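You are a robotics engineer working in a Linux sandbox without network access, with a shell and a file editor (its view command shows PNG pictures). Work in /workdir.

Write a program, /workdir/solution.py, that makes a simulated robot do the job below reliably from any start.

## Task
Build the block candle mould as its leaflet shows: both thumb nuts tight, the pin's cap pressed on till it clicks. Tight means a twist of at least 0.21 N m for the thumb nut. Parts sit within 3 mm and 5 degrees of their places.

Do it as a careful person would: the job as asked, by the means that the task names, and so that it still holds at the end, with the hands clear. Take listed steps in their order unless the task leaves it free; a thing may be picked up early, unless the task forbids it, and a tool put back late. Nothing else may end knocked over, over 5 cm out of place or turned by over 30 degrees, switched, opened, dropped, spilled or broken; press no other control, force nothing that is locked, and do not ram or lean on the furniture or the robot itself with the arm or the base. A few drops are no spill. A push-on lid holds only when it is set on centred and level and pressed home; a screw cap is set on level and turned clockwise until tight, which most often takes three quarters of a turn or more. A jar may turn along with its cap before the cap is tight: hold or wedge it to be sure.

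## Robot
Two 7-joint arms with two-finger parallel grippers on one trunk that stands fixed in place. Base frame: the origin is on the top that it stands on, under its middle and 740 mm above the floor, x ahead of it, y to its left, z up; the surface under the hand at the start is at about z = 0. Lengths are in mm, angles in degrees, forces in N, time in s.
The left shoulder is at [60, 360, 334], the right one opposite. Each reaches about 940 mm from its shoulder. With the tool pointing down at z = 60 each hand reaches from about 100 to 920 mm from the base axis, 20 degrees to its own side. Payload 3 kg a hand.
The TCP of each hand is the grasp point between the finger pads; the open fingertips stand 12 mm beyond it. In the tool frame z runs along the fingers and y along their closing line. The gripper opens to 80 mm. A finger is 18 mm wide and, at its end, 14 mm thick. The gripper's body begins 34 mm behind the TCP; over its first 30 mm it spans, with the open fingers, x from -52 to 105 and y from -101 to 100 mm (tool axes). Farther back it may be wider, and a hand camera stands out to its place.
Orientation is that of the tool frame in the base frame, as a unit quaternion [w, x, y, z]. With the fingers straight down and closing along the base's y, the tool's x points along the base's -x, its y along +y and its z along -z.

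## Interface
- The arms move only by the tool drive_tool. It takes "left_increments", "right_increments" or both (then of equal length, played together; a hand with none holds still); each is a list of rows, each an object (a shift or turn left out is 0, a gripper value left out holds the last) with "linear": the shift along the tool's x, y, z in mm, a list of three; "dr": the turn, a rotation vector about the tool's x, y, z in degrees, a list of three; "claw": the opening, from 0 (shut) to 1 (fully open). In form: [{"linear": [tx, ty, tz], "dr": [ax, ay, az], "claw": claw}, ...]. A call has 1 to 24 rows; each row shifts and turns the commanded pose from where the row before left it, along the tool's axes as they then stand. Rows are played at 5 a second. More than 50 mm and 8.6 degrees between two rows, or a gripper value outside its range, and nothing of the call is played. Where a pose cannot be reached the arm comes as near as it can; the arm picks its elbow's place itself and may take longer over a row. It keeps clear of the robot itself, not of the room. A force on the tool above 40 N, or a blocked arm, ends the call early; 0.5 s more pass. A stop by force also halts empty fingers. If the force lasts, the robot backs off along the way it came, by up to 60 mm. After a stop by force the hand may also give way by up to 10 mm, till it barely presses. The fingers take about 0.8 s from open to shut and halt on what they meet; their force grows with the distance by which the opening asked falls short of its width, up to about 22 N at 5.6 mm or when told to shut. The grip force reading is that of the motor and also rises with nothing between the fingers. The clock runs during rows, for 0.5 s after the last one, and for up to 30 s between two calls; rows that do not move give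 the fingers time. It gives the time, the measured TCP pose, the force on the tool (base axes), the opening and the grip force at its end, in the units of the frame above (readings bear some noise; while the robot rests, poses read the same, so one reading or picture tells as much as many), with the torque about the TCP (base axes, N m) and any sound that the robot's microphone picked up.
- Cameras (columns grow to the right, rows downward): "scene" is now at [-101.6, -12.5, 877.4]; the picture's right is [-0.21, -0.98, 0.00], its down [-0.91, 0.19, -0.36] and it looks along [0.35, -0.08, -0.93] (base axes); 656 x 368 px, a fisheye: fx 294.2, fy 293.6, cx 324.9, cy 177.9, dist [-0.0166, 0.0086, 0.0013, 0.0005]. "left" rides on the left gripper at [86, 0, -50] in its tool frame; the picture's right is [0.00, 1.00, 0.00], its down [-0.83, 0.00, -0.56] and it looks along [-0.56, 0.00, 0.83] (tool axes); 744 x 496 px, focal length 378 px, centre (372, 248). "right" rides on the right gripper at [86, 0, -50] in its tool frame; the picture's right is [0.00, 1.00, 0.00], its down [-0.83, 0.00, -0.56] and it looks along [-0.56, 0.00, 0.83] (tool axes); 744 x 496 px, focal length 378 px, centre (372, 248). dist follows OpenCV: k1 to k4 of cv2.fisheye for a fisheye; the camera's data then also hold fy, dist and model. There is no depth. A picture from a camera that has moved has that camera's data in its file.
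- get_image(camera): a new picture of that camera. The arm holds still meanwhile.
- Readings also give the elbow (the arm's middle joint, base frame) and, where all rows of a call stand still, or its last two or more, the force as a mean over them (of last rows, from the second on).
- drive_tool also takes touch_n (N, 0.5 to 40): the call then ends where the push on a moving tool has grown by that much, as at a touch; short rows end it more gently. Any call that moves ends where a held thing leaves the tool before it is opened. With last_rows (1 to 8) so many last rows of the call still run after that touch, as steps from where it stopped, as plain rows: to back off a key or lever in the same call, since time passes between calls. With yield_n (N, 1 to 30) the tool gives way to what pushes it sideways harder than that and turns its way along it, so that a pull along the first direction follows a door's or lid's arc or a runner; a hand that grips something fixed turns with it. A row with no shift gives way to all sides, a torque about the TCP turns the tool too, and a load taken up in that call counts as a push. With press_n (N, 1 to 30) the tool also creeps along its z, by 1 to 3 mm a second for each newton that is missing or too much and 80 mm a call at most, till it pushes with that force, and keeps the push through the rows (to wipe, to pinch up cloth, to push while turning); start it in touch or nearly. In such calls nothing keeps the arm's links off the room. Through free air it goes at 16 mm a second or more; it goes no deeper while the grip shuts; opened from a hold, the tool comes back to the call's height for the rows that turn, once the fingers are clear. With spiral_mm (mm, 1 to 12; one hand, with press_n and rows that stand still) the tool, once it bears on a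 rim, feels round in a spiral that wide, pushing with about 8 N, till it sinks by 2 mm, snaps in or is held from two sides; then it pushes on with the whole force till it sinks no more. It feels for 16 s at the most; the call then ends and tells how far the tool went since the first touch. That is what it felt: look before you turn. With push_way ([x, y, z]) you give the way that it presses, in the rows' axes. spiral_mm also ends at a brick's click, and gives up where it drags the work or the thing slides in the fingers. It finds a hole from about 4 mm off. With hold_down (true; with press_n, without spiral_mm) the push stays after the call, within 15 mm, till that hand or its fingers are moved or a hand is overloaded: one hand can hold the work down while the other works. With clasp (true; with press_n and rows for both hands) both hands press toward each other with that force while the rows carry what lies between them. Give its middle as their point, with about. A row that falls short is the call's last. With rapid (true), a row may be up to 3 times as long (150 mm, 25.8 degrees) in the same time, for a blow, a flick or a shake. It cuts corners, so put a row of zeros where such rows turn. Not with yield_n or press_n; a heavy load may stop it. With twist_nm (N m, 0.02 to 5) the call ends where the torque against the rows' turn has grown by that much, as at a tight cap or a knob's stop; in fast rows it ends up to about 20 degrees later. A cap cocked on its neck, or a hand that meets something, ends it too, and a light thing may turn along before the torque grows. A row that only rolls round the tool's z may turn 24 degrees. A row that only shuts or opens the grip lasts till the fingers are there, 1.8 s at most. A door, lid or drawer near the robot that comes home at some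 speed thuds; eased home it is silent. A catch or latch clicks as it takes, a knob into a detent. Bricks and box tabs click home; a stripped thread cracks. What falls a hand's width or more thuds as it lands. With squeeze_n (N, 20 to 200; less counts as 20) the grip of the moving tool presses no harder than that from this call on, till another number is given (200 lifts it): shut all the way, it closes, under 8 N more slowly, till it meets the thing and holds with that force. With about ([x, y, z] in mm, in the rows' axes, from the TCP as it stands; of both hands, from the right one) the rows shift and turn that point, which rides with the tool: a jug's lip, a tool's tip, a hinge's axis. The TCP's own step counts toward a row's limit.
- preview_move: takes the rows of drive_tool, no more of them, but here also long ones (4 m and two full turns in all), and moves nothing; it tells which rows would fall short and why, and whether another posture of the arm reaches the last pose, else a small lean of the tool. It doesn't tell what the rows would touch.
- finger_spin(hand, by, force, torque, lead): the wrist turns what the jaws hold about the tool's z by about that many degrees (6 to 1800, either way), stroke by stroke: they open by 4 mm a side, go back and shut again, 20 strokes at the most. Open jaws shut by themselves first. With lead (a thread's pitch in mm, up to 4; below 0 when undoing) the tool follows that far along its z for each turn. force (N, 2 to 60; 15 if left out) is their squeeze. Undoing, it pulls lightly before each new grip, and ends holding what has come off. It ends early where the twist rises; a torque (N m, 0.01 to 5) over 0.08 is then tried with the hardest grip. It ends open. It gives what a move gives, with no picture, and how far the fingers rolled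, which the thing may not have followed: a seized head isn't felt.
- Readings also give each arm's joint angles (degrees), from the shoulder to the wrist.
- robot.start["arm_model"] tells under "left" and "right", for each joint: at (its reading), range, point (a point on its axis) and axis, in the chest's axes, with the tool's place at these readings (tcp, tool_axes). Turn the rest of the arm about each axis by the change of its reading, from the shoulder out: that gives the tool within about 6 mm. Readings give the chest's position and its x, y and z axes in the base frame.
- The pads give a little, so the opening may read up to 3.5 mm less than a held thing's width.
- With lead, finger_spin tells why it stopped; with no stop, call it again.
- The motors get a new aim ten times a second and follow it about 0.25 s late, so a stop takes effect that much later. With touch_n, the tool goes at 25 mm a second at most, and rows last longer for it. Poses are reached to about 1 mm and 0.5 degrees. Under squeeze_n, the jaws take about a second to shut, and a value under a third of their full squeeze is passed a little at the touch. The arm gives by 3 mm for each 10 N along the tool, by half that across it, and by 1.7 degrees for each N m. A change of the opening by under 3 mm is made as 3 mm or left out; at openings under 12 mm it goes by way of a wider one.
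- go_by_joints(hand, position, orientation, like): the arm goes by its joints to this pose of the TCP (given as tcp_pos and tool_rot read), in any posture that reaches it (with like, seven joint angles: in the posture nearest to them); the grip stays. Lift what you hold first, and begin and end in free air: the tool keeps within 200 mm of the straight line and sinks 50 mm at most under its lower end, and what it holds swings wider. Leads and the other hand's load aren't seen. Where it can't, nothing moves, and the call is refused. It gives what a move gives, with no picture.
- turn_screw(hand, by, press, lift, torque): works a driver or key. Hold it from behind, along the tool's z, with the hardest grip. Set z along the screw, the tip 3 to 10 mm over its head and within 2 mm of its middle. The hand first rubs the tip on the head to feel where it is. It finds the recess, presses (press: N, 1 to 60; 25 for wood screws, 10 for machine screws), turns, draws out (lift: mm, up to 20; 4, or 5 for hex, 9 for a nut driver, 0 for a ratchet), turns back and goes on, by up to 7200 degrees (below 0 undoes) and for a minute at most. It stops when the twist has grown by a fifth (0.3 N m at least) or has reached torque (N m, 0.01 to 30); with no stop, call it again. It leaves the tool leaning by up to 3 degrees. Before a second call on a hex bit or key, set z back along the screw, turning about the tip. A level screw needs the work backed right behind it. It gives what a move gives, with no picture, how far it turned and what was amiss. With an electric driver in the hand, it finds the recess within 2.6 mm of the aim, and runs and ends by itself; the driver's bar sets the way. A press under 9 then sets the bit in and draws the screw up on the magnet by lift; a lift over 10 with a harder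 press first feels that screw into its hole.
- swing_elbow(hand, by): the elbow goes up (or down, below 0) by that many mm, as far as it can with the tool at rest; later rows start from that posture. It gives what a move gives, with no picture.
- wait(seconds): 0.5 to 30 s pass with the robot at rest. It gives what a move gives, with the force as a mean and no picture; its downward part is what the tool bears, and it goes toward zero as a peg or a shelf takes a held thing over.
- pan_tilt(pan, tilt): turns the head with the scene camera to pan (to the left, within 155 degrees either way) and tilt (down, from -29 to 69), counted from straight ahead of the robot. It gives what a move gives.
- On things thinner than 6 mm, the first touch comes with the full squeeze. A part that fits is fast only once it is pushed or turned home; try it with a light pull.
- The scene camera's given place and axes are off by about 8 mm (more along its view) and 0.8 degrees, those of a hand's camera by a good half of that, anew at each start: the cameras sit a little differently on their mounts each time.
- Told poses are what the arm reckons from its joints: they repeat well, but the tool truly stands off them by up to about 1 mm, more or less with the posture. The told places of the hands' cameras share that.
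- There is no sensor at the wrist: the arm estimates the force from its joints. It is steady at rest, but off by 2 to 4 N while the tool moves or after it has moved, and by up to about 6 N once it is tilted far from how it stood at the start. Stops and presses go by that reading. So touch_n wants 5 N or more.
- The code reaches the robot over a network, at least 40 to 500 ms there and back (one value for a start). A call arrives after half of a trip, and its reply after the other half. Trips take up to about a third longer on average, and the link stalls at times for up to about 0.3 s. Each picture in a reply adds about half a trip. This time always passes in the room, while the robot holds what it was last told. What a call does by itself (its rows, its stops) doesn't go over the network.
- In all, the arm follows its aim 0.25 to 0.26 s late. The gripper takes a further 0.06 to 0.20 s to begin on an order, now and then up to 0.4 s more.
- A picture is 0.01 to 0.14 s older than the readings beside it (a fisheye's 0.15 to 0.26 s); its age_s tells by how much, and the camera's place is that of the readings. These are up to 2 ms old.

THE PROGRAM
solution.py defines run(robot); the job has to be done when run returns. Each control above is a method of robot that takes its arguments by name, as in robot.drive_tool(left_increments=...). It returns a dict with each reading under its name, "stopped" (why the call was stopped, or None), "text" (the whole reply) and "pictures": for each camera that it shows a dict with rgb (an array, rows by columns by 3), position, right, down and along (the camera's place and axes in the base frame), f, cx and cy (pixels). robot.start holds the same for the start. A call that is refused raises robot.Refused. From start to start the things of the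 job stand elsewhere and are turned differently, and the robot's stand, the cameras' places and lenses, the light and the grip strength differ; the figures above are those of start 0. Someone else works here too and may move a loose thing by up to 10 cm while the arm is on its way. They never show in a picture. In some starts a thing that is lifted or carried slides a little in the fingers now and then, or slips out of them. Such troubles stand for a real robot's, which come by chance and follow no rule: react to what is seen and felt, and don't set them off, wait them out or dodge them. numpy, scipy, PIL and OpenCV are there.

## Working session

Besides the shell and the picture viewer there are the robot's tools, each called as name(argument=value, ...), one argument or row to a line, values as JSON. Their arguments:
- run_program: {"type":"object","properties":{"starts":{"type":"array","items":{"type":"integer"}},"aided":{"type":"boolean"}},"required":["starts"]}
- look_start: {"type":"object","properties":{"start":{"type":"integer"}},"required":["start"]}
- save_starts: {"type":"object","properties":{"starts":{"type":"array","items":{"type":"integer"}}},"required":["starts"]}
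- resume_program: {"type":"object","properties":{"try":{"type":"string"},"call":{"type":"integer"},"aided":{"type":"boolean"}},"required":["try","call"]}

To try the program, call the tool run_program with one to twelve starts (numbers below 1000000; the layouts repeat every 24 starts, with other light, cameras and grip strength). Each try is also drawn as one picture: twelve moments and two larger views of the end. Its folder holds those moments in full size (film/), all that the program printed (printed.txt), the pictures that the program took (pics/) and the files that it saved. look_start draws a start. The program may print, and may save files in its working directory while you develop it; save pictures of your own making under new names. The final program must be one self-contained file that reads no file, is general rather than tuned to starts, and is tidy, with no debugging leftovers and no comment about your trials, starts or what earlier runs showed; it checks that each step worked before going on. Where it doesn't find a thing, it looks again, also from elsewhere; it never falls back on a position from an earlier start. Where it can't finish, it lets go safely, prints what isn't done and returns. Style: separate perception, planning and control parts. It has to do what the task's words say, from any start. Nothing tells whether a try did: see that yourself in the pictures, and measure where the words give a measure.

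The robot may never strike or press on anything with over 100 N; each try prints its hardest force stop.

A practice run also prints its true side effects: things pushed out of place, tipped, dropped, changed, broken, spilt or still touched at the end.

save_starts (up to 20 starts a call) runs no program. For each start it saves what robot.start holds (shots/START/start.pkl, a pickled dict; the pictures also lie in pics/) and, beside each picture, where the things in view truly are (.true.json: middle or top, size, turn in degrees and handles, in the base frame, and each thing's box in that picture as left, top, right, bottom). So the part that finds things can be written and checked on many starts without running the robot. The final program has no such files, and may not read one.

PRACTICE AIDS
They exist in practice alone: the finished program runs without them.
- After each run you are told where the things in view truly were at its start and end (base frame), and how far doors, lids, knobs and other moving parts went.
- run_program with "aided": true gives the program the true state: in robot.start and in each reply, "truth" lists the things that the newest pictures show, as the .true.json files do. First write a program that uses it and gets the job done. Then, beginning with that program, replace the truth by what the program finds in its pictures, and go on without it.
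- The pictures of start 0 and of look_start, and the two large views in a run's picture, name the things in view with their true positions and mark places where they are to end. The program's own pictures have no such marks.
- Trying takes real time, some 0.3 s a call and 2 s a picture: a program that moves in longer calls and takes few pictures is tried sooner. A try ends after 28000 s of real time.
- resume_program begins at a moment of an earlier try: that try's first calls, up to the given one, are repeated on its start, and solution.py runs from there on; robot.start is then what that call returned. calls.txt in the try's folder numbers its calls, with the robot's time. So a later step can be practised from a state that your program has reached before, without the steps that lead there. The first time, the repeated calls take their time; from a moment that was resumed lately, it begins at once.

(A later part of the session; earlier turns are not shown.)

```bash
cd /workdir; cat src/20_kit*
```

```text
# ================================================================================================
# The kit
# ================================================================================================

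class Shape:
    """The edges that a camera can see of a thing, and boxes that fill it."""

    def __init__(self, spacing, *solids):
        self.spacing = spacing
        self.solids = np.array(solids)
        self.skin = np.concatenate([box_skin(solid, max(5.0, spacing)) for solid in solids])
        self.corners = np.concatenate([box_skin(solid, 999) for solid in solids])
        self.edges = np.zeros((0, 4, 3))  # a point, the edge's way, and the normals of its two faces
        self.rods, self.domes = [], []

    def line(self, start, end, face, other_face):
        start, way = np.array(start, float), np.subtract(end, start)
        count = max(1, round(np.linalg.norm(way) / self.spacing) - 1)
        samples = [[start + way * (k + 1) / (count + 1), unit(way), face, other_face]
                   for k in range(count)]
        self.edges = np.concatenate([self.edges, samples])
        return self

    def rim(self, outline, z, up=1, hole=False):
        """The border of a face that looks up or down; outlines run anticlockwise."""
        for start, end in zip(outline, np.roll(outline, -1, axis=0)):
            side = [0, 0, up] if hole else np.cross([*unit(end - start), 0], [0, 0, 1])
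            self.line([*start, z], [*end, z], [0, 0, up], side)
        return self

    def prism(self, outline, low, high):
        ways = np.c_[unit(np.roll(outline, -1, axis=0) - outline), np.zeros(len(outline))]
        for corner, before, after in zip(outline, np.roll(ways, 1, axis=0), ways):
            if np.cross(before, after)[2] > 0:
                self.line([*corner, low], [*corner, high], *np.cross([before, after], [0, 0, 1]))
        return self.rim(outline, high).rim(outline, low, up=-1)

    def bore(self, outline, low, high):
        return self.rim(outline, high, hole=True).rim(outline, low, up=-1, hole=True)

    def dome(self, radius, top, fillet):
        """The rounded upper border of a round thing, which shows only as its outline."""
        self.domes.append((radius - fillet, top - fillet, fillet))
        return self

    def rod(self, radius, low, high, x=0.0):
        self.rods.append((radius, low, high, x))
        return self

    def joined(self, parts):
        """This shape with others on it, which are given with their places, turned by quarter turns."""
        whole = copy.copy(self)
        for shape, place in parts:
            edges = shape.edges @ place[:3, :3].T
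            edges[:, 0] += place[:3, 3]
            whole.edges = np.concatenate([whole.edges, edges[::3]])
            whole.solids = np.concatenate([whole.solids, np.sort(carry(place, shape.solids), axis=1)])
        return whole

    def seen_from(self, eye):
        """Points on the edges that face an eye, and the edges' ways there."""
        facing = np.einsum('nk,nfk->nf', unit(eye - self.edges[:, 0]), self.edges[:, 2:]).max(axis=1)
        seen = [self.edges[facing > 0.12, :2]]
        for radius, low, high, x in self.rods:
            off = eye[:2] - [x, 0]
            if np.linalg.norm(off) > 2 * radius:
                heights = np.linspace(low, high, round((high - low) / self.spacing) + 2)[1:-1]
                for side in (1, -1):
                    angle = np.arctan2(off[1], off[0]) + side * np.arccos(radius / np.linalg.norm(off))
                    seen.append([[[x + radius * np.cos(angle), radius * np.sin(angle), z], [0, 0, 1]]
                                 for z in heights])
        for radius, z, fillet in self.domes:
            sight = eye - z * UP
            axes = np.linalg.svd(sight[None])[2][1:]
            normals = ring(1, 180) @ axes
            normals += np.outer(radius * np.linalg.norm(normals[:, :2], axis=1) + fillet, sight) / (sight @ sight)
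            loop = (radius * unit(normals * [1, 1, 0]) + fillet * unit(normals) + z * UP)[np.r_[:180, 0]]
            run = np.r_[0, np.linalg.norm(np.diff(loop @ axes.T, axis=0), axis=1).cumsum()]
            marks = np.linspace(0, run[-1], 40 if radius > 3 else 16, endpoint=False)
            points = np.transpose([np.interp(marks, run, values) for values in loop.T])
            ways = unit(np.roll(points, -1, axis=0) - np.roll(points, 1, axis=0))
            seen.append(np.stack([points, ways], axis=1)[points[:, 2] > z + 0.05 * fillet])
        return np.concatenate(seen).transpose(1, 0, 2)


def level_spots(outline, z):
    return np.c_[outline, np.full(len(outline), z)]


def axis_spots(low, high):
    return np.outer(np.linspace(low, high, 6), [0, 0, 1])


BASE_TOP, POST_TOP, BAR_TOP, STUD_TIP, STUD_X, SOCKET_AT = 21.0, 107.0, 125.0, 138.0, 78.0, 36.0
THREAD, LEAD = 6.5, 1.0  # how far a nut is screwed down from where it drops to, and how far with each turn
SOCKETS = rectangle(SOCKET_AT, SOCKET_AT)


def base_shape():
    studs = [solid for x in (-STUD_X, STUD_X)
             for solid in drum(6, (BASE_TOP, POST_TOP), x) + drum(3, (POST_TOP, STUD_TIP), x)]
    shape = Shape(3.0, box(95, 56, (0, BASE_TOP)), *studs).prism(rectangle(95, 56), 0, BASE_TOP)
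    shape.rim(rectangle(24, 24), BASE_TOP, hole=True)
    for x, y in SOCKETS:
        shape.rim(rectangle(9.5, 9.5, x, y), BASE_TOP, hole=True)
    for x in (-STUD_X, STUD_X):
        shape.rod(6, BASE_TOP, POST_TOP, x).rod(3, POST_TOP + 2, STUD_TIP - 2, x)
    return shape


def post_shape():
    side = np.array([(-9, -9), (-2.5, -9), (-2.5, -5), (2.5, -5), (2.5, -9)])
    outline = np.concatenate([side @ turn(z=90 * k)[:2, :2].T for k in range(4)])
    ribs = [box(x, y, (0, 100)) for x in ((-9, -2.5), (2.5, 9)) for y in ((-9, -2.5), (2.5, 9))]
    shape = Shape(5.0, box(5, 5, (0, 100)), *ribs).prism(outline, 0, 100)
    shape.spacing = 1.3
    return shape.rim(outline, 100).rim(outline, 0, up=-1)


def wall_shape():
    shape = Shape(4.0, box(30.5, 2, (0, 86))).prism(rectangle(30.5, 2), 0, 86)
    shape.spacing = 1.0
    for x in (-30.5, 30.5):
        for z, up in ((0, -1), (86, 1)):
            shape.line([x, -2, z], [x, 2, z], [0, 0, up], [np.sign(x), 0, 0])
    return shape


def frame_shape():
    half = np.array([(-47, -47), (47, -47), (47, -13), (90, -13), (90, 13), (47, 13)])
    rails = [box(*spans, (0, 10)) for rail in ((-47, -29), (29, 47))
             for spans in ((47, rail), (rail, 47))]
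    shape = Shape(3.0, *rails, box((47, 90), 13, (0, 10)), box((-90, -47), 13, (0, 10)))
    shape.prism(np.r_[half, -half], 0, 10).prism(rectangle(29, 29)[::-1], 0, 10)
    return shape.bore(ring(3.75, 12, STUD_X), 0, 10).bore(ring(3.75, 12, -STUD_X), 0, 10)


def bar_shape():
    shape = Shape(3.0, box(90, 9, (0, 8))).prism(rectangle(90, 9), 0, 8).bore(ring(3.3, 12), 0, 8)
    return shape.bore(ring(3.75, 12, STUD_X), 0, 8).bore(ring(3.75, 12, -STUD_X), 0, 8)


def nut_shape():
    shape = Shape(2.0, *drum(13.8, (4, 14)), box(4.8, 4.8, (0, 4))).bore(ring(3.1, 12), 0, 14).rim(ring(13.8, 36), 14)
    return shape.rod(13.8, 4, 14).rim(ring(13.8, 36), 4, up=-1).rod(6.8, 0, 4).rim(ring(6.8, 18), 0, up=-1)


def rack_shape():
    shape = Shape(5.0, box(73.3, 126.2, (0, 18))).prism(rectangle(73.3, 126.2), 0, 18)
    for x, y in rectangle(25, 25, -26.5, 78.5):
        shape.rim(rectangle(10, 10, x, y), 18, hole=True)
    return shape.rim(ring(11.4, 24, 50.4, 78.5), 18, hole=True)


@dataclass(eq=False)
class Hold:
    """A way to hold a part: the tool's pose in the part's frame, and the width between the fingers."""
    pose: np.ndarray
    width: float
    cost: float = 0.0
    rough: bool = False  # good only for moving the part to a better spot


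def tip_depth(pitch):
    """How far the fingertips of a leaning hand reach below its grasp point."""
    return 12 * np.cos(np.radians(pitch)) + 9 * np.sin(np.radians(abs(pitch)))


def holds(width, floor, places, yaws, pitches=(0, 12, -12, 25, -25, 38, -38, 50), cost=0.0):
    """Holds whose fingertips reach down to a floor, at places (x, y) of the part turned by yaws."""
    return [Hold(turn(z=yaw) @ shift(x, y, floor + tip_depth(pitch)) @ FINGERS_DOWN @ turn(y=pitch),
                 width, cost + abs(pitch) / 12 + 0.3 * rank)
            for (rank, (x, y)), yaw, pitch in itertools.product(enumerate(places), yaws, pitches)]


def rough_holds(width, rim, yaws, cost=4.0):
    """Holds on the near side of a low part by a leaning hand, whose fingertips reach just past a rim."""
    leans = ((-12, 2, 11.3), (-18, 2, 12.3), (-24, 2, 13.1), (46, 2, 11.1), (51, 6, 9))  # pitch, floor, reach
    return [Hold(hold.pose, width, cost + floor / 4 + 4 / bite, True)
            for (pitch, floor, reach), bite in itertools.product(leans, (6, 2))
            for hold in holds(width, floor, [(np.sign(pitch) * (rim + reach - bite), 0)], yaws, [pitch])]


@dataclass(eq=False)
class Kind:
    """One sort of thing. Its frame has the origin under its middle and z up, as it is built in."""
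    name: str
    shape: Shape
    paint: str
    spots: np.ndarray  # points inside it, where a camera sees its paint
    period: float = 180.0  # the turn about z after which it looks the same
    rest: np.ndarray = field(default_factory=shift)  # how it is laid out on the table
    steepest: float = 0.0  # how far from upright it can be once it has fallen
    reversible: bool = False  # whether it is the same upside down
    holds: list = field(default_factory=list)

    @property
    def height(self):
        return self.shape.corners[:, 2].max()

    @property
    def girth(self):
        """How far it reaches out from its axis."""
        return np.linalg.norm(self.shape.corners[:, :2], axis=1).max()

    @property
    def flips(self):
        return [shift(), shift(z=self.height) @ turn(x=180)][:1 + self.reversible]

    @property
    def twins(self):
        """The turns that leave it looking the same."""
        return [flip @ turn(z=yaw) for flip in self.flips for yaw in np.arange(0, 360, self.period or 22.5)]


BASE = Kind('base', base_shape(), 'metal', level_spots(np.r_[[(0, 0)], rectangle(88, 49)], 18))
RACK = Kind('rack', rack_shape(), 'wood', period=360.0,
            spots=level_spots(np.r_[[(30, 0)], rectangle(45, 118, 20), rectangle(18, 40, 45)], 16))
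LEAFLET = Kind('leaflet', Shape(12.0, box(210, (0, 4), (0, 297))).prism(rectangle(210, 2, 0, 2), 0, 297),
               'paper', np.array([(x, 2, 6) for x in (0, -200, -100, 100, 200)]), 360.0, turn(x=-27))
REST = Kind('rest', Shape(5.0, box(42, 75, (0, 12))), 'wood', np.zeros((0, 3)))
PAD = Kind('pad', Shape(2.0, box(23, 23, (0, 14))).prism(rectangle(23, 23), 0, 14)
           .rim(ring(11, 24), 14, hole=True), 'pink', level_spots(ring(17, 8), 12), 90.0, steepest=180)
PIN = Kind('pin', Shape(3.0, *drum(2, (0, 118)), *drum(10, (0, 5))).rod(2, 6, 117)
           .rim(ring(10, 24), 5).rim(ring(10, 24), 0, up=-1).dome(2, 118, 0.5),
           'metal', axis_spots(5, 110), 0.0, steepest=120)
POST = Kind('post', post_shape(), 'metal', axis_spots(25, 95), 90.0, steepest=90, reversible=True)
WALL, WALL_SPOTS = wall_shape(), np.array([(x, 0, z) for z in (50, 80) for x in (0, -20, 20)])
FLUTED_WALL = Kind('fluted wall', WALL, 'teal', WALL_SPOTS, steepest=90, reversible=True)
SMOOTH_WALL = Kind('smooth wall', WALL, 'amber', WALL_SPOTS, steepest=90, reversible=True)
FRAME = Kind('frame', frame_shape(), 'black',
             level_spots(np.r_[ring(38, 4), rectangle(38, 38), [(62, 0), (-62, 0)]], 8),
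             rest=shift(z=12), steepest=25)
BAR = Kind('bar', bar_shape(), 'red', level_spots([(x, 0) for x in (12, -12, 45, -45, 66, -66)], 6),
           rest=shift(z=12), steepest=25)
NUT = Kind('nut', nut_shape(), 'brass', level_spots(ring(8.5, 6), 12), 0.0, steepest=180)
CAP = Kind('cap', Shape(1.5, *drum(9, (0, 14))).rim(ring(9, 36), 0, up=-1).rod(9, 0, 12)
           .dome(9, 15, 3), 'black', level_spots(np.r_[[(0, 0)], ring(4, 5)], 8), 0.0, steepest=180)
RACKED = (PIN, POST, FLUTED_WALL, SMOOTH_WALL)

HALVES, QUARTERS, ALL_ROUND = (0, 180), (0, 90, 180, 270), np.arange(0, 360, 22.5)
PAD.holds = holds(46, 5.5, [(0, 0), (-15, 0), (15, 0)], QUARTERS, (0, 15, -15, 30, -30, -38, 50))
PAD.holds += [hold for skew in (0, 10, -10, 20, -20) for hold in
              rough_holds(46 + abs(skew) / 2, 19 - abs(skew) / 3, np.add(QUARTERS, skew), 4 + abs(skew) / 8)]
PIN.holds = holds(4, 98, [(0, 0)], ALL_ROUND)
POST.holds = holds(18, 77, [(0, 0)], QUARTERS)
FLUTED_WALL.holds = SMOOTH_WALL.holds = holds(61, 71, [(0, 0)], (90, 270)) + holds(4, 71, [(0, 0)], HALVES, cost=8)
FRAME.holds = holds(18, 1, [(17, 38), (17, -38), (-17, 38), (-17, -38)], HALVES) + holds(
    26, 1, [(60, 0), (-60, 0)], HALVES)
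BAR.holds = holds(18, 1, [(-14, 0), (14, 0), (-45, 0), (45, 0)], HALVES)
NUT.holds = holds(27.5, 3, [(0, 0)], ALL_ROUND) + rough_holds(27.5, 0, np.arange(0, 360, 11.25))
CAP.holds = holds(18, 2, [(0, 0)], ALL_ROUND) + rough_holds(18, 0, np.arange(0, 360, 11.25))
# The base is taken by the web between two sockets, with a corner of each fingertip in one of them.
BASE.holds = [hold for pitch in (40, -28) for hold in holds(50, 14.5, [(np.sign(pitch) * 38, 0)], (90, 270), [pitch])]
# Poses of the shut fingers with their tips, or the lower edge of these, just over the cap's middle.
CAP_PUSHES = [hold for pitch, x in ((0, 0), (20, -4.4), (-20, 4.4), (35, -0.5), (-35, 0.5))
              for hold in holds(0, 19, [(x, 0)], ALL_ROUND, [pitch])]


@dataclass(eq=False)
class Seat:
    """Where a part belongs on another, and through what depth it is guided on its way down."""
    kind: Kind
    place: np.ndarray
    depth: float
    on: object = None
    drops: tuple = (0,)  # the heights above its place at which it may be let go
    guides: list = field(default_factory=list)  # the seats of the parts whose tops lead it in
    tilt: float = None  # for a spot on the table where a fallen part is tipped over: the tilt that it is to end at
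    part: object = None  # what sits in it
    fast: bool = False  # whether that is screwed tight or has clicked home

    @property
    def pose(self):
        return self.place if self.on is None else self.on.pose @ self.place

    @property
    def mouth(self):
        """Its pose, moved as far as the tops of its guides stand off their own places."""
        if not self.guides:
            return self.pose
        tops = [[0, 0, guide.kind.height] for guide in self.guides]
        due = np.array([carry(guide.pose, top) for guide, top in zip(self.guides, tops)])[:, :2] @ [1, 1j]
        seen = np.array([carry(guide.part.pose, top) for guide, top in zip(self.guides, tops)])[:, :2] @ [1, 1j]
        off = (seen - due).mean()
        yaw = np.angle((seen[-1] - seen[0]) * np.conj(due[-1] - due[0]), deg=True) if len(due) > 1 else 0
        return shift(off.real, off.imag) @ self.pose @ turn(z=yaw)

    @property
    def done(self):
        return self.part is not None and (self.fast or self.kind not in (NUT, CAP))

    def misfit(self, thing):
        """How far off this seat a thing is, as a share of what is allowed."""
        off = inverse(self.pose) @ thing.pose
        if self.kind is NUT:
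            off[2, 3] = max(off[2, 3], 0)
        return max(np.linalg.norm(off[:3, 3]) / (3.8 if self.kind is CAP else 2.8), tilt_of(off) / 4)


def leaflet_steps(base):
    """The seats of the leaflet's steps 2 to 9, in their order."""
    pad = Seat(PAD, shift(z=17), 4, base, drops=(0, 1))
    pin = Seat(PIN, shift(z=26), 5, base, guides=[pad])
    posts = [Seat(POST, shift(x, y, 7), 14, base) for x, y in SOCKETS]
    walls = [Seat(kind, turn(z=90 * k) @ shift(0, -SOCKET_AT, BASE_TOP), POST_TOP - BASE_TOP, base,
                  drops=(17, 22, 28), guides=[posts[k], posts[(k + 1) % 4]])
             for kind, k in ((FLUTED_WALL, 1), (FLUTED_WALL, 3), (SMOOTH_WALL, 0), (SMOOTH_WALL, 2))]
    return [pad, pin, *posts, *walls, Seat(FRAME, shift(z=POST_TOP), 31, base),
            Seat(BAR, shift(z=117), 27, base, guides=[pin]),
            *(Seat(NUT, shift(x, 0, BAR_TOP + THREAD), 6.5, base) for x in (-STUD_X, STUD_X)),
            Seat(CAP, shift(z=136), 8, base, guides=[pin])]


def rack_slots(rack):
    """The rack's slots; either kind of wall may stand in those of the walls."""
    return [Seat(PIN, shift(50.4, 78.5, 5), 13, rack),
            *(Seat(POST, shift(x, y, 5), 13, rack) for x, y in rectangle(25, 25, -26.5, 78.5)),
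            *(Seat(kind, shift(-26.5, 3.5 - 38 * k, 5), 13, rack)
              for k in range(4) for kind in (FLUTED_WALL, SMOOTH_WALL))]


@dataclass(eq=False)
class Thing:
    """A thing in the room. Its place is counted from what it stands on, and moves with that."""
    kind: Kind
    place: np.ndarray
    on: object = None
    drift: np.ndarray = field(default_factory=shift)  # how far off its place the latest pictures show it
    astray: bool = False  # whether it has to be looked for

    @property
    def anchor(self):
        return self.place if self.on is None else self.on.pose @ self.place

    @property
    def pose(self):
        return self.anchor @ self.drift

    @property
    def middle(self):
        return carry(self.pose, [0, 0, self.kind.height / 2])

    @property
    def fallen(self):
        return self.on is None and tilt_of(self.place) > 1

    @property
    def overturned(self):
        """Whether it is a low part that lies on its side or on its head."""
        return self.kind.steepest == 180 and tilt_of(self.pose) > 45

    def put(self, pose, on=None):
        self.place, self.on, self.drift = pose if on is None else inverse(on.pose) @ pose, on, shift()


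def hand_solids(opening):
    """Boxes that fill the gripper and its camera, in the tool frame; the first six are the fingers."""
    fingers = [box(half, np.sort(side * (opening / 2 + np.array(out))), span) for side in (1, -1)
               for half, out, span in ((9, (0, 14), (-10, 12)), (10.5, (0, 21), (-22, -10)),
                                       (10.5, (0, 27), (-35, -22)))]
    return np.array([*fingers, box(22, 101, (-103, -34)), box((-52, -22), 16, (-76, -38)),
                     box((76, 117), 14, (-80, -41)), box((22, 100), 14, (-103, -66)),
                     box(30, 98, (-150, -103)), box(45, 45, (-170, -100))])
```

```bash
cd /workdir; cat dev/final.py; cat dev/mk.py; cat dev/m_drop.py; cat dev/m_drag.py; cat dev/t_replay.py; cat dev/t_fall.py; cat dev/sum.sh
```

```text
"""final.py : builds the tidy solution.py from src (drops the dev hooks)."""
import glob,re,ast
src=''.join(open(f).read() for f in sorted(glob.glob('/workdir/src/*.py')))
lines=src.split('\n'); drop=set()
for node in ast.walk(ast.parse(src)):
    if isinstance(node,ast.Expr) and isinstance(node.value,ast.Call) and getattr(node.value.func,'id','') in ('log','checkpoint'):
        drop|=set(range(node.lineno-1,node.end_lineno))
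src='\n'.join(l for k,l in enumerate(lines) if k not in drop and not l.endswith('# dev'))
def sub(a,b):
    global src
    assert src.count(a)==1,(a,src.count(a)); src=src.replace(a,b)
sub('''        if not self.seats:
            self.pilot.begin()
            self.lookout.survey()
            self.seats = leaflet_steps(*self.scene.all_of(BASE))
''','''        self.pilot.begin()
        self.lookout.survey()
        self.seats = leaflet_steps(*self.scene.all_of(BASE))
''')
sub(' * (not self.seats[0].part)','')
sub('def __init__(self, robot, start):\n        self.link, self.scene, self.arms = Link(robot), Scene(), {}','def __init__(self, robot):\n        self.link, self.scene, self.arms, start = Link(robot), Scene(), {}, robot.start')
sub('Builder(robot, robot.start)','Builder(robot)')
ast.parse(src); open('/workdir/solution.py','w').write(src)
for k,l in enumerate(src.split('\n')):
    if len(l)>120: print('long',k+1,len(l),l.strip()[:60])
print(len(src.split('\n')),'lines')
"""mk.py main_file [run_dir checkpoint_tag] : builds a dev solution.py"""
import sys,glob,pickle,base64,zlib
src=''.join(open(f).read() for f in sorted(glob.glob('/workdir/src/*.py')))
res,call='',0
if len(sys.argv)>2:
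    raw=open(f'{sys.argv[2]}/cp_{sys.argv[3]}.pkl','rb').read(); res=base64.b64encode(zlib.compress(raw)).decode(); call=pickle.loads(raw)['call']; print('resume',sys.argv[2].split('/')[-1],'call',call)
open('/workdir/solution.py','w').write(src+f'\n\nRESUME={res!r}\nRESUME_CALL={call}\n'+open('/workdir/dev/harness.py').read()+open(sys.argv[1]).read())
def _short(self, gap, twist):
    self.stroke(); return True
Wrench.tighten = _short
_gauge = Lookout.gauge
def _g(self, *a):
    _gauge(self, *a); return 0
Lookout.gauge = _g
DROP_SEATS = None
_carry = Builder.carry_out
def _carry_out(self, move):
    self._move = move
    return _carry(self, move)
Builder.carry_out = _carry_out
def dev_main(b, st):
    seed = int(abs(b._start['right_tcp_pos'][0] * 10 + b._start['left_tcp_pos'][1] * 1000 + b._start['pictures']['scene']['position'][0] * 77))
    rng = np.random.default_rng(seed + DROP_SEED)
    plan = {int(k): (rng.choice(['up', 'swing', 'swing']), rng.uniform()) for k in rng.choice(DROP_FROM, DROP_N, replace=False)}
    log('INJECT plan', sorted(plan))
    enter, leave = b.pilot.enter, b.pilot.leave
    def due(phase):
        seat = getattr(b, '_move', None) and b._move.seat
        k = b.seats.index(seat) if seat in b.seats else None
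        if b.grip and not b.upset and k in plan and plan[k][0] == phase: return plan.pop(k)[1]
    def drop(arm):
        log('INJECT drop', arm.grip.thing.kind.name, arm.tool[:3, 3].round())
        arm.open(min(80, arm.opening + 7)); arm.shut()
        raise Trouble('dropped')
    def _enter(route):
        f = due('swing')
        if f is not None:
            arm = b.arms[route.side]; start = arm.reading('joint angles')
            way = b.planner.way(arm.side, start, route.posture, arm.load)
            if way: b.pilot.swing(arm, start, start + f * (way[0] - start))
            drop(arm)
        enter(route)
    def _leave(until='gate'):
        f = due('up') if until == 'gate' else None
        if f is not None:
            arm, r = b.pilot.working, b.pilot.route
            leave('above'); arm.glide(shift(z=f * (r.gate[2, 3] - r.above[2, 3])) @ r.above)
            drop(arm)
        leave(until)
    b.pilot.enter, b.pilot.leave = _enter, _leave
    b.build()
DROP_SEED, DROP_N, DROP_FROM = 1, 3, np.arange(15)
def topple(b, kind):
    thing = b.scene.all_of(kind)[0]; P = b.planner
    spots = P.bare_spots(thing)
    seats = [Seat(kind, upright(*s.pose[:3, 3], yaw_of(s.pose)) @ on_table(kind, turn(x=a)), 0) for s in spots[:12] for a in (30, -30)]
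    move = P.direct(thing, seats); arm = b.ready(move.bring.side); b.fetch(arm, move); b.pilot.enter(move.bring); b.set_down(arm, move)
    arm.open(opening_for(move.hold, False)); arm.grip = None; thing.put(move.seat.pose); thing.astray = True; b.scene.things.append(thing)
    b.pilot.leave(); b.lookout.hunt(thing, b.seats); return thing
def drag(b, thing, force, mode='top'):
    P = b.planner; top = carry(thing.pose, thing.kind.shape.corners)[:, 2].max(); mid = thing.middle.copy()
    for ang in range(0, 360, 45):
        step = 40 * np.array([np.cos(np.radians(ang)), np.sin(np.radians(ang)), 0])
        if b.scene.clutter(thing).distance(carry(thing.pose, thing.kind.shape.skin) + step).min() > 25 and b.scene.table.room(mid + step) > 30: break
    acc = P.access(thing, shift(mid[0], mid[1], top), holds(0, 3, [(0, 0)], ALL_ROUND, [0]), lambda at: between(at, shift(*step) @ at, 10))
    if acc is None: return log('NO ACCESS', thing.kind.name)
    arm, _, _ = b.reach(thing, acc)
    arm.play([{}] * 3, press_n=force); log('RESULT pressed', arm.tool[:3, 3], top, arm.reading('wrist_force'))
    for k in range(2):
        arm.drive(between(arm.tool, shift(*step / 2) @ arm.tool, 2.5), press_n=force); log('RESULT force', arm.reading('wrist_force'), arm.tool[:3, 3])
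    b.pilot.leave(); thing.astray = True; b.lookout.hunt(thing, b.seats)
    log('RESULT', thing.kind.name, force, 'asked', step.round(), 'went', (thing.middle - mid).round(1))
def dev_main(b, st):
    b.pilot.begin(); b.lookout.survey(); b.seats = leaflet_steps(*b.scene.all_of(BASE))
    L = int(b.scene.all_of(BASE)[0].pose[0, 3] > 375) + 2 * int(b.scene.all_of(BASE)[0].pose[1, 3] < -250)
    for kind in [(SMOOTH_WALL,), (FLUTED_WALL,), (POST,), (POST,)][L]:
        thing = topple(b, kind)
        for force in (5, 10): drag(b, thing, force)
        for k in range(3):
            if thing.on: break
            move = b.planner.move([thing], b.scene.vacant(kind)); b.carry_out(move)
    drag(b, max(b.scene.all_of(NUT), key=lambda t: t.pose[0, 3]), 6)
# t_replay.py run:kind:first_view ... : seeks a dropped part again in 4 recorded pictures (from the end), plans its move
exec(open('/workdir/dev/world.py').read()); import re,os
def log(*a): print(*a)
def replay(run,kind,back=0):
    d=glob.glob(f'/workdir/runs/{run}')[0]; cp=max(glob.glob(d+'/cp_*.pkl'),key=lambda f:pickle.load(open(f,'rb'))['call']); st=pickle.load(open(cp,'rb'))
    S,P=fromcp(run,os.path.basename(cp)[3:-4]); S.strangers=st['strangers'].astype(float)
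    told=inverse(tool_pose(st['start'],'right'))@camera_pose(st['start']['pictures']['right']); views=[]
    files=sorted(glob.glob(d+'/pics/*_right.json'),key=lambda f:int(os.path.basename(f).split('_')[0]))
    for f in files[len(files)-4-back:len(files)-back]:
        j=json.load(open(f)); j['rgb']=cv2.imread(f[:-4]+'png')[:,:,::-1]; views.append(View(j,camera_pose(j)@inverse(told),st['arms']['right'][0],30))
    seats=leaflet_steps(S.all_of(BASE)[0])
    for seat,(k,fast) in zip(seats,st['seats']): seat.part=None if k is None else S.things[k]
    v=views[0]; mid=v.eye-v.camera[:3,2]*v.eye[2]/v.camera[2,2]; L=Lookout(S,P,None)
    spare=[t for t in S.all_of(kind) if all(t is not s.part for s in seats)]
    th=min(spare,key=lambda t:fit(views,kind.shape,t.pose,t.pose,slacks(t)[0],S.blockers(t)).support)
    th.put(upright(*mid)); th.astray=True
    return S,P,L,views,th,mid,seats
if sys.argv[0].endswith('t_replay.py'):
  ims=[]
  for a in sys.argv[1:]:
    run,name,back=a.split(':'); kind=KINDS[name]; S,P,L,views,th,mid,seats=replay(run,kind,int(back)); t=time.time()
    seen=L.seek(views,th,mid,seats); ok=L.settle(th,seen); t1=time.time()
    ims+=[draw(w,[(kind.shape,seen.pose)],1.6,(Thing(kind,seen.pose).middle,120)) for w in views]; grid(ims,4)
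    if ok:
        m=P.move([th],[next(s for s in seats if s.kind is kind and not s.part)])
        print(run,round(t1-t),'s; plan',m and (m.bring.side,round(m.cost,1),m.seat.on and m.seat.on.kind.name),round(time.time()-t1),'s',flush=True)
# t_fall.py kind first count : plans for parts that lie anyhow on the bare table
exec(open('/workdir/dev/world.py').read())
def settle(kind,pose,goal):
    ax=unit(np.cross(UP,pose[:3,2])); R=turn(*(ax*(goal-tilt_of(pose))))
    p=shift(*pose[:3,3])@R@shift(*-pose[:3,3])@pose
    return shift(z=-carry(p,kind.shape.skin)[:,2].min())@p
WC={}
def case(kind,n):
    rng=np.random.default_rng(n); s=int(rng.integers(24))
    S,P=world(s); base=S.all_of(BASE)[0]; S.strangers=S.table.strangers(S.clutter())
    for p in P.elbow_room(base)[:1]: base.put(shift(*(p-base.pose[:3,3]))@base.pose)
    fr,ba=S.all_of(FRAME)[0].pose,S.all_of(BAR)[0].pose
    S.things.append(Thing(REST,upright(*carry(fr,[0,26*np.sign(carry(inverse(fr),ba[:3,3])[1]),0])[:2],0,yaw_of(fr))))
    steps=leaflet_steps(base); mine=[x for x in steps if x.kind is kind]; seat=mine[int(rng.integers(len(mine)))]
    for x in steps[:steps.index(seat)]:
        t=[t for t in S.all_of(x.kind) if t.on is not base][-1]; t.place,t.on=x.place,base; x.part=t
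    th=[t for t in S.all_of(kind) if t.on is not base][0]; src=th.pose[:2,3].copy(); cl=S.clutter(th)
    while True:
        at=src+rng.uniform(0,1)*(seat.pose[:2,3]-src)+rng.normal(0,80,2)
        tilt={PIN:94.0,POST:90,FLUTED_WALL:90}.get(kind,rng.choice([90,180]) if kind is not PAD else 180)
        if kind in (FRAME,BAR): tilt=0
        p=turn(z=rng.uniform(0,360))@turn(x=tilt)@shift(z=-kind.height/2); p=shift(*at,-carry(p,kind.shape.skin)[:,2].min())@p
        sk=carry(p,kind.shape.skin)
        if cl.distance(sk).min()>6 and S.table.room(sk).min()>0: break
    th.put(p); return s,S,P,th,seat,steps
if sys.argv[0].endswith('t_fall.py'):
  kind=KINDS[sys.argv[1]]; ok=0
  for n in range(int(sys.argv[2]),int(sys.argv[2])+int(sys.argv[3])):
    s,S,P,th,seat,steps=case(kind,n); out=f'{n} L{s} {th.middle[:2].round()} gap {S.clutter(th).distance(carry(th.pose,kind.shape.skin)).min():.0f} tilt {tilt_of(th.pose):.0f}:'; t=time.time()
    for k in range(5):
        m=P.move([th],[seat])
        if not m: out+=' NONE'; break
        pose=m.seat.pose@m.twin
        out+=f" {m.bring.side[0]}{[round(np.degrees(np.arcsin(np.clip(r.work[2,0],-1,1)))) for r in (m.fetch,m.bring)]}({m.cost:.0f})>{m.seat.on.kind.name if m.seat.on else 'table'}"
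        if m.seat is seat: ok+=1; break
        th.put(settle(kind,pose,m.seat.tilt) if m.seat.tilt else upright(*pose[:2,3],0,20) if m.seat.tilt==0 else m.seat.pose if m.seat.on else pose,m.seat.on)
    print(out,f'{time.time()-t:.0f}s',flush=True)
  print('ok',ok)
#!/bin/bash
# sum.sh run_prefix : one line per move, only with anything unusual
for d in /workdir/runs/$1*; do echo "== $(basename $d)"; python3 - $d/log.txt <<'P'
import sys,re
out=[];cur=None
for l in open(sys.argv[1]):
    l=re.sub(r' +',' ',l.rstrip()).replace('[ ','[').replace(' ]',']')
    if l.startswith('MOVE '):
        m=re.match(r'MOVE (.*) (left|right) at .* lean (\d+) drop (\d+) cost ([\d.]+) to .* (\w+)$',l)
        out.append(f"{m[1][:4]}:{m[2][0]}{m[3] if m[3]!='0' else ''}{'d'+m[4] if m[4]!='0' else ''}({float(m[5]):.0f}){'' if m[6]=='base' else '>'+m[6]}")
    elif l.startswith(' probe'):
        if float(l.split()[-1])>1.3: out.append('p'+l.split()[-1])
    elif l.startswith(' down'):
        if abs(float(l.split()[-1]))>1.5: out.append('dn'+l.split()[-1])
    elif l.startswith((' sits',' SLID',' SPIRAL',' MOVED')):
        v=[float(x) for x in re.search(r'\[(.*)\]',l)[1].split()]
        if max(map(abs,v))>1.5 or 'SPIRAL' in l: out.append(l.split('[')[0].strip()+str([round(x,1) for x in v]).replace(',',''))
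    elif l.startswith('## Trouble') and 'fall short' in l: out.append('REF')
    elif l.startswith(('##','cpu')): out.append('{'+l[:110].replace('## ','')+'}')
    elif l.startswith((' SEEK','calibrated','INJECT')): out.append('<'+l.strip()[:120].replace('calibrated ','')+'>') if not l.startswith('cal') or float(l.split()[3])>0.4 else 0
    elif l.startswith('ACCESS'): out.append('A:'+l[7]+''.join(l.split()[2:3]))
print(' '.join(out))
P
done
```

```bash
cd /workdir; export OMP_NUM_THREADS=1; cat dev/world.py | head -60; cat dev/t_fallwhy.py; cat dev/sub.py; (python3 dev/t_fall.py "fluted wall" 0 24 > tmp/fall_wall.txt 2>&1 &) ; timeout 500 python3 dev/t_replay.py "041_start0:fluted wall:0" "041_start13:post:0" "041_start4:post:0" "041_start2:fluted wall:0"
```

```text
exec(open('/workdir/dev/env.py').read())
LL=pickle.load(open('/workdir/dev/layouts.pkl','rb'))
def world(s):
    L=LL[s]; S=Scene(); st=pickle.load(open(f'/workdir/shots/{s}/start.pkl','rb'))
    M={h:ArmModel(st['arm_model'][h],np.array(st['chest position'])) for h in('left','right')}
    for n,k in {'mould base':BASE,'top frame':FRAME,'centring bar':BAR,'mould pad':PAD,'thumb nut':NUT,'pin cap':CAP}.items():
        for e in L[n]: S.things.append(Thing(k,upright(*e[:2],0,e[3])@k.rest))
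    for e in L['mould leaflet']+L.get('puzzle leaflet',[(L['mould leaflet'][0][0],L['mould leaflet'][0][1]+560,0,-90)]): S.things.append(Thing(LEAFLET,upright(*e[:2],0,e[3])@shift(y=-96)@LEAFLET.rest))
    P=np.array(L['corner post']); rack=Thing(RACK,upright(*P[:,:2].mean(0),0,P[0,3])@shift(26.5,-78.5)); S.things.append(rack)
    for i,sl in enumerate(rack_slots(rack)):
        if i<5 or i in(5,7,10,12): S.things.append(Thing(sl.kind,sl.place,rack))
    S.table=Table([mkview(pickle.load(open(rundir(s)+f'/{o}.pkl','rb'))[0]) for o in('o1','o2')])
    return S,Planner(S,M)
def pitch_of(hold): return round(np.degrees(np.arcsin(np.clip(-hold.pose[2,0],-1,1))))
KINDS = {k.name: k for k in (BASE, RACK, REST, LEAFLET, PAD, PIN, POST, FLUTED_WALL, SMOOTH_WALL, FRAME, BAR, NUT, CAP)}
def fromcp(d,tag):
    st=pickle.load(open(glob.glob(f'/workdir/runs/{d}*')[0]+f'/cp_{tag}.pkl','rb')); S=Scene(); s0=st['start']
    S.things=[Thing(KINDS[n],p) for n,p,_ in st['things']]
    for t,(_,_,on) in zip(S.things,st['things']): t.on=None if on is None else S.things[on]
    S.table=Table.__new__(Table); S.table._room=st['room'].astype(float)
    return S,Planner(S,{h:ArmModel(s0['arm_model'][h],np.array(s0['chest position'])) for h in('left','right')})
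exec(open('/workdir/dev/t_fall.py').read())
kind=KINDS[sys.argv[1]]; ims=[]
for n in map(int,sys.argv[2:]):
    s,S,P,th,seat,steps=case(kind,n); cl=S.clutter(th); H=[h for h in holds_as_it_lies(th,cl) if not h.rough]
    st=[(side,h) for side in ARM_COSTS for h in H if len(P.stances(side,th.pose@h.pose,cl)[0])]
    rt=[1 for side,h in st if P.route(side,kind,h,th.pose@h.pose,6,opening_for(h,True),cl)]
    spots=P.bare_spots(th)
    print(n,'L',s,th.middle.round(),'holds',len(H),'stances',len(st),'routes',len(rt),'spots',len(spots),flush=True)
    im=np.full((400,400,3),255,np.uint8); f=lambda p:(int(200-(p[1]-th.middle[1])),int(200-(p[0]-th.middle[0])))
    for p in cl.points[np.argsort(cl.points[:,2])]: cv2.circle(im,f(p),2,(int(max(0,200-p[2]*2)),int(max(0,200-p[2]*2)),200 if p[2]<40 else 60),-1)
    for p in carry(th.pose,kind.shape.skin): cv2.circle(im,f(p),2,(0,180,0),-1)
    for c in ((60,-360),(60,360),(-20,0)): cv2.circle(im,f(c),90 if c[1] else 55,(0,0,0),1)
    cv2.putText(im,str(n),(5,20),0,0.7,(0,0,0),2); ims.append(im)
grid(ims,4)
def sub(f,a,b):
    import glob
    f=glob.glob(f'/workdir/src/{f}*')[0]
    s=open(f).read(); assert s.count(a)==1,(f,a,s.count(a)); open(f,'w').write(s.replace(a,b))
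  SEEK fluted wall [139.1  32.2   0.8  89.7   9.    9.4] 0.93 None [0.21, 0.23, 0.26, 0.93]
The fluted wall is 162 mm from its last place and tilted by 90 degrees.
041_start0 13 s; plan None 78 s
  SEEK post [167.8  18.8   9.8  78.4  64.   80.9] 0.64 None [0.38, 0.43, 0.63, 0.64]
The post is 118 mm from its last place and tilted by 90 degrees.
041_start13 21 s; plan None 31 s
  SEEK post [140.2 -99.   12.3  74.6  67.6  77. ] 0.7 None [0.69, 0.69, 0.69, 0.7]
The post is 217 mm from its last place and tilted by 90 degrees.
041_start4 17 s; plan ('left', np.float64(12.0), 'rack') 8 s
  SEEK fluted wall [ 228.7  -53.5    9.2  -68.2   83.9 -100. ] 0.74 None [0.55, 0.73, 0.73, 0.74]
The fluted wall is 153 mm from its last place and tilted by 90 degrees.
041_start2 23 s; plan None 114 s
```

```bash
cd /workdir; cat src/10_geometry.py | sed -n 1,169p; cat src/40_arm_model.py
```

```text
"""Builds the block candle mould as its leaflet shows.

The file has five parts: geometry, the kit, perception, planning and control, and then the job.
Lengths are in mm and angles in degrees; poses are 4 x 4 matrices in the robot's base frame.
"""
import contextlib
import copy
import itertools
from collections import Counter
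from dataclasses import dataclass, field

import cv2
import numpy as np
from scipy.optimize import least_squares
from scipy.spatial import cKDTree
from scipy.spatial.transform import Rotation


class Trouble(Exception):
    """A step did not work; the text says what was seen or felt."""
    weight = 1.0  # how much it counts toward giving the step up
    blame = 0  # how much it counts against the route that the hand was on


class Refusal(Trouble):
    """The robot would not carry out a motion; nothing has moved."""
    weight = 0.0


class Shortfall(Trouble):
    """A hand did not get to its aim, though nothing stopped it."""
    blame = 1


class Bump(Trouble):
    """A hand met something on its way."""
    blame = 3


class NoWay(Trouble):
    """The planner finds no way to do a step."""
    weight = 3.0


class Impasse(Exception):
    """The job can't be finished; the text says why."""


class GivenUp(Impasse):
    """A step has been tried too often."""


# ================================================================================================
# Geometry
# ================================================================================================

def shift(x=0.0, y=0.0, z=0.0):
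    pose = np.eye(4)
    pose[:3, 3] = x, y, z
    return pose


def turn(x=0.0, y=0.0, z=0.0):
    """The turn about the rotation vector (x, y, z)."""
    pose = np.eye(4)
    pose[:3, :3] = cv2.Rodrigues(np.radians([float(x), float(y), float(z)]))[0]
    return pose


def upright(x, y, z=0.0, yaw=0.0):
    return shift(x, y, z) @ turn(z=yaw)


def nudge(step):
    """The pose of six numbers: a shift, then a rotation vector."""
    return shift(*step[:3]) @ turn(*step[3:6])


def as_step(pose):
    return np.r_[pose[:3, 3], Rotation.from_matrix(pose[:3, :3]).as_rotvec(degrees=True)]


def inverse(pose):
    return np.linalg.inv(pose)


def between(start, end, length, angle=8.0):
    """Poses in equal steps on the straight way from one pose to another, without the first."""
    step = as_step(inverse(start) @ end)
    count = int(np.ceil(max(np.linalg.norm(step[:3]) / length, np.linalg.norm(step[3:]) / angle, 1e-6)))
    return [start @ nudge(step * (k + 1) / count) for k in range(count)]


def carry(pose, points):
    return np.asarray(points, float) @ pose[:3, :3].T + pose[:3, 3]


def yaw_of(pose):
    return float(np.degrees(np.arctan2(pose[1, 0], pose[0, 0])))


def tilt_of(pose):
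    return float(np.degrees(np.arccos(np.clip(pose[2, 2], -1, 1))))


def turned_like(pose, yaw):
    """A pose turned on the spot about the upright."""
    return upright(*pose[:3, 3], yaw) @ shift(*-pose[:3, 3]) @ pose


def levelled(pose, z):
    return upright(*pose[:2, 3], z, yaw_of(pose))


def apart(first, second):
    """The level distance between two poses."""
    return float(np.linalg.norm(first[:2, 3] - second[:2, 3]))


def bearing(start, end):
    return float(np.degrees(np.arctan2(end[1] - start[1], end[0] - start[0])))


def is_near(first, second, length, angle):
    step = as_step(inverse(first) @ second)
    return np.linalg.norm(step[:3]) <= length and np.linalg.norm(step[3:]) <= angle


def unit(vectors):
    return vectors / np.maximum(np.linalg.norm(vectors, axis=-1, keepdims=True), 1e-9)


def box(x, y, z):
    """A box from its three (low, high) spans; a single number is a half width."""
    return np.array([(-span, span) if np.isscalar(span) else span for span in (x, y, z)], float).T


def drum(radius, span, x=0.0):
    """Boxes that about fill an upright cylinder from within."""
    halves = [radius * np.array([np.cos(angle), np.sin(angle)])
              for angle in np.radians([45] if radius < 4 else [17, 45, 73])]
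    return [box((x - along, x + along), across, span) for along, across in halves]


def box_distance(points, boxes):
    """Signed distances of points (..., 3) from each of the boxes: (..., number of boxes)."""
    boxes = np.asarray(boxes)
    out = np.maximum(boxes[:, 0] - points[..., None, :], points[..., None, :] - boxes[:, 1])
    return np.linalg.norm(np.maximum(out, 0), axis=-1) + np.minimum(out.max(axis=-1), 0)


def box_skin(solid, spacing):
    """Points on the faces of a box."""
    axes = [np.linspace(low, high, int(np.ceil((high - low) / spacing)) + 1) for low, high in solid.T]
    grid = np.stack(np.meshgrid(*axes), -1).reshape(-1, 3)
    return grid[((grid == solid[0]) | (grid == solid[1])).any(axis=1)]


def rectangle(half_x, half_y, x=0.0, y=0.0):
    return np.array([[-1, -1], [1, -1], [1, 1], [-1, 1]]) * [half_x, half_y] + [x, y]


def ring(radius, sides, x=0.0, y=0.0):
    angles = np.arange(sides) * 2 * np.pi / sides
    return np.c_[x + radius * np.cos(angles), y + radius * np.sin(angles)]


UP = np.array([0.0, 0.0, 1.0])
FINGERS_DOWN = np.diag([-1.0, 1.0, -1.0, 1.0])


# ================================================================================================
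# Planning
# ================================================================================================

class ArmModel:
    """Kinematics and rough bulk of one arm. A posture is a row of seven joint readings."""

    # Per joint: the twist and the side step from the joint before, then the step along the axis.
    LINKS = np.array([turn(x=twist) @ shift(aside, 0, along) for twist, aside, along in (
        (0, 0, 0), (-90, 0, 0), (90, 0, 316), (90, 82.5, 0), (-90, -82.5, 384), (90, 0, 0), (90, 88, 207))])
    ZERO = np.array([0, 0, 0, 0, 0, 180, 180.0])
    # Balls (x, y, z, radius) around the pedestal and each link, with the berth that the robot gives itself.
    # The last link is the tool.
    BALLS = (
        ((7, 11, -294, 87), (-76, -5, -287, 85), (5, 4, -227, 94), (61, -15, -330, 59)),
        ((1, -2, -161, 63), (-6, -25, -119, 65), (-11, -30, -25, 60), (0, -68, 0, 64)),
        ((-2, -21, 82, 63), (-4, -41, 47, 68), (1, -102, 23, 63), (3, -160, -2, 61)),
        ((0, 0, -95, 60), (42, 35, -42, 64), (83, 55, 0, 62)),
        ((0, 0, 55, 58), (-40, 35, 30, 58), (-83, 95, 0, 58)),
        ((0, 0, -230, 56), (0, 45, -180, 44), (0, 75, -125, 36), (0, 85, -65, 38), (0, 75, 0, 52)),
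        ((-8, 2, 6, 42), (31, 20, 11, 43), (85, 30, 2, 54), (88, -8, 3, 53), (75, 52, -2, 52)),
        ((-12, 4, -142, 43), (18, 5, -145, 46), (-12, 73, -112, 33), (93, 3, -67, 26), (57, -3, -89, 17),
         (-31, -1, -49, 32), (-21, 2, -83, 40), (2, -72, -98, 39), (14, 91, -83, 18),
         *((0, y, -52, 31) for y in (-82, 82)), *((0, y, z, 28) for y in (-41, 0, 41) for z in (-54, -89)),
         (0, -49, 9, 18), (0, 49, 9, 18)),
    )
    LINK_OF = np.concatenate([[k] * len(balls) for k, balls in enumerate(BALLS)])
    RADII = np.array([ball[3] for balls in BALLS for ball in balls], float)
    MAST = np.array([(-29, -10, 26, 53), (16, 11, 32, 30), (16, -11, 32, 30), (1, 0, 76, 28), (-24, -9, 84, 35),
                     *((-17 - 0.17 * z, 0, 130 + z, 22) for z in range(0, 480, 30)),
                     *((-95, 0, z, 34) for z in range(610, 800, 45)), (-130, 0, 880, 97)], float)

    def __init__(self, told, chest):
        self.shoulder = np.array(told['point'][0]) + chest
        self.limits = np.array(told['range'], float)
        side = np.sign(told['axis'][0][2])
        self.sense = np.array([side, 1, side, -1, side, -1, side])

    @classmethod
    def _link(cls, k, angles):
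        spin = np.zeros(np.shape(angles) + (4, 4))
        spin[..., 0, 0] = spin[..., 1, 1] = np.cos(angles)
        spin[..., 1, 0] = np.sin(angles)
        spin[..., 0, 1] = -spin[..., 1, 0]
        spin[..., 2, 2] = spin[..., 3, 3] = 1
        return cls.LINKS[k] @ spin

    def frames(self, postures):
        """The frames of the pedestal and the seven links, for rows of postures."""
        links = self._link(slice(7), np.radians(np.atleast_2d(postures) * self.sense + self.ZERO))
        frames = np.empty((8, len(links), 4, 4))
        frames[0] = shift(*self.shoulder)
        for k in range(7):
            frames[k + 1] = frames[k] @ links[:, k]
        return frames

    def balls(self, postures):
        return np.concatenate([(frame @ np.c_[np.array(balls)[:, :3], np.ones(len(balls))].T)[:, :3]
                               for frame, balls in zip(self.frames(postures), self.BALLS)],
                              axis=2).transpose(0, 2, 1)

    def postures(self, pose, spacing=2.5):
        """The postures within the joint limits that reach a pose, for a sweep of the last joint."""
        last = np.radians(np.arange(*self.limits[6], spacing) * self.sense[6] + self.ZERO[6])
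        wrist = pose @ inverse(self._link(6, last))
        seen = (inverse(wrist) @ np.r_[self.shoulder, 1])[:, :3]
        upper, lower = np.hypot(316, 82.5), np.hypot(384, 82.5)
        with np.errstate(invalid='ignore', divide='ignore'):
            bend = np.arccos(((seen ** 2).sum(1) - upper ** 2 - lower ** 2) / (2 * upper * lower))
            elbow = -bend - np.arctan2(82.5, 316) - np.arctan2(82.5, 384)
            along = inverse(self._link(3, np.nan_to_num(elbow)) @ self._link(4, 0.0)) @ [0, 0, -316, 1]
            roll = np.arcsin(seen[:, 2] / along[:, 0])
        found = []
        for fifth in (roll, np.pi - roll):
            sixth = (np.arctan2(along[:, 2], along[:, 0] * np.cos(fifth))
                     - np.arctan2(seen[:, 1], seen[:, 0]))
            forearm = self._link(3, elbow) @ self._link(4, fifth) @ self._link(5, sixth)
            ball = wrist[:, :3, :3] @ forearm[:, :3, :3].transpose(0, 2, 1)
            for sign in (1, -1):
                found.append(np.c_[np.arctan2(sign * ball[:, 1, 2], sign * ball[:, 0, 2]),
                                   sign * np.arccos(np.clip(ball[:, 2, 2], -1, 1)),
                                   np.arctan2(sign * ball[:, 2, 1], -sign * ball[:, 2, 0]),
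                                   elbow, fifth, sixth, last])
        middle = self.limits.mean(axis=1)
        found = (np.degrees(np.concatenate(found)) - self.ZERO) * self.sense
        found = (found - middle + 180) % 360 - 180 + middle
        return found[self.slack(found).min(axis=1) >= 0]

    def jacobians(self, postures):
        """The tool's poses, and how they move with each joint: mm per radian, and radians times 200."""
        frames = self.frames(postures)[1:]
        axes, levers = frames[..., :3, 2].T * self.sense, (frames[-1, :, :3, 3] - frames[..., :3, 3]).T
        moves = axes[[1, 2, 0]] * levers[[2, 0, 1]] - axes[[2, 0, 1]] * levers[[1, 2, 0]]
        return frames[-1], np.concatenate([moves, 200 * axes]).transpose(1, 0, 2)

    def follow(self, postures, poses):
        """The postures that lead through close poses with the least motion; not a number where none does."""
        chain = []
        for pose in poses:
            for _ in range(2):
                now, jacobians = self.jacobians(np.where(np.isnan(postures), 0, postures))
                spin = pose[:3, :3] @ now[:, :3, :3].transpose(0, 2, 1)
                spin = (spin - spin.transpose(0, 2, 1))[:, [2, 0, 1], [1, 2, 0]]
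                error = np.hstack([pose[:3, 3] - now[:, :3, 3], 100 * spin])
                across = jacobians.transpose(0, 2, 1)
                change = across @ np.linalg.solve(jacobians @ across + np.eye(6), error[..., None])
                postures = postures + np.degrees(change[..., 0])
            postures = np.where(np.abs(error).max(axis=1, keepdims=True) < 5, postures, np.nan)
            chain.append(postures)
        return np.array(chain)

    def slack(self, postures):
        """How far each joint is from its nearer limit."""
        return np.minimum(postures - self.limits[:, 0], self.limits[:, 1] - postures)

    @staticmethod
    def _gap(centres, radii, others, other_radii):
        squares = (centres ** 2).sum(axis=2)[:, :, None] + (others ** 2).sum(axis=2)[:, None]
        spans = np.sqrt(np.abs(squares - 2 * centres @ others.transpose(0, 2, 1)))
        return (spans - (radii[:, None] + other_radii)).reshape(len(spans), -1).min(axis=1)

    def own_gap(self, balls):
        """The least gap between the far links and the arm's own near links or the mast."""
        far, near = np.arange(len(self.RADII)) >= np.argmax(self.LINK_OF == 5) + 2, self.LINK_OF <= 2
        moving = self.LINK_OF >= 3
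        return np.minimum(self._gap(balls[:, far], self.RADII[far], balls[:, near], self.RADII[near]),
                          self._gap(balls[:, moving], self.RADII[moving], self.MAST[None, :, :3], self.MAST[:, 3]))

    def gap_to_arm(self, balls, other):
        return self._gap(balls, self.RADII, other, self.RADII)
```

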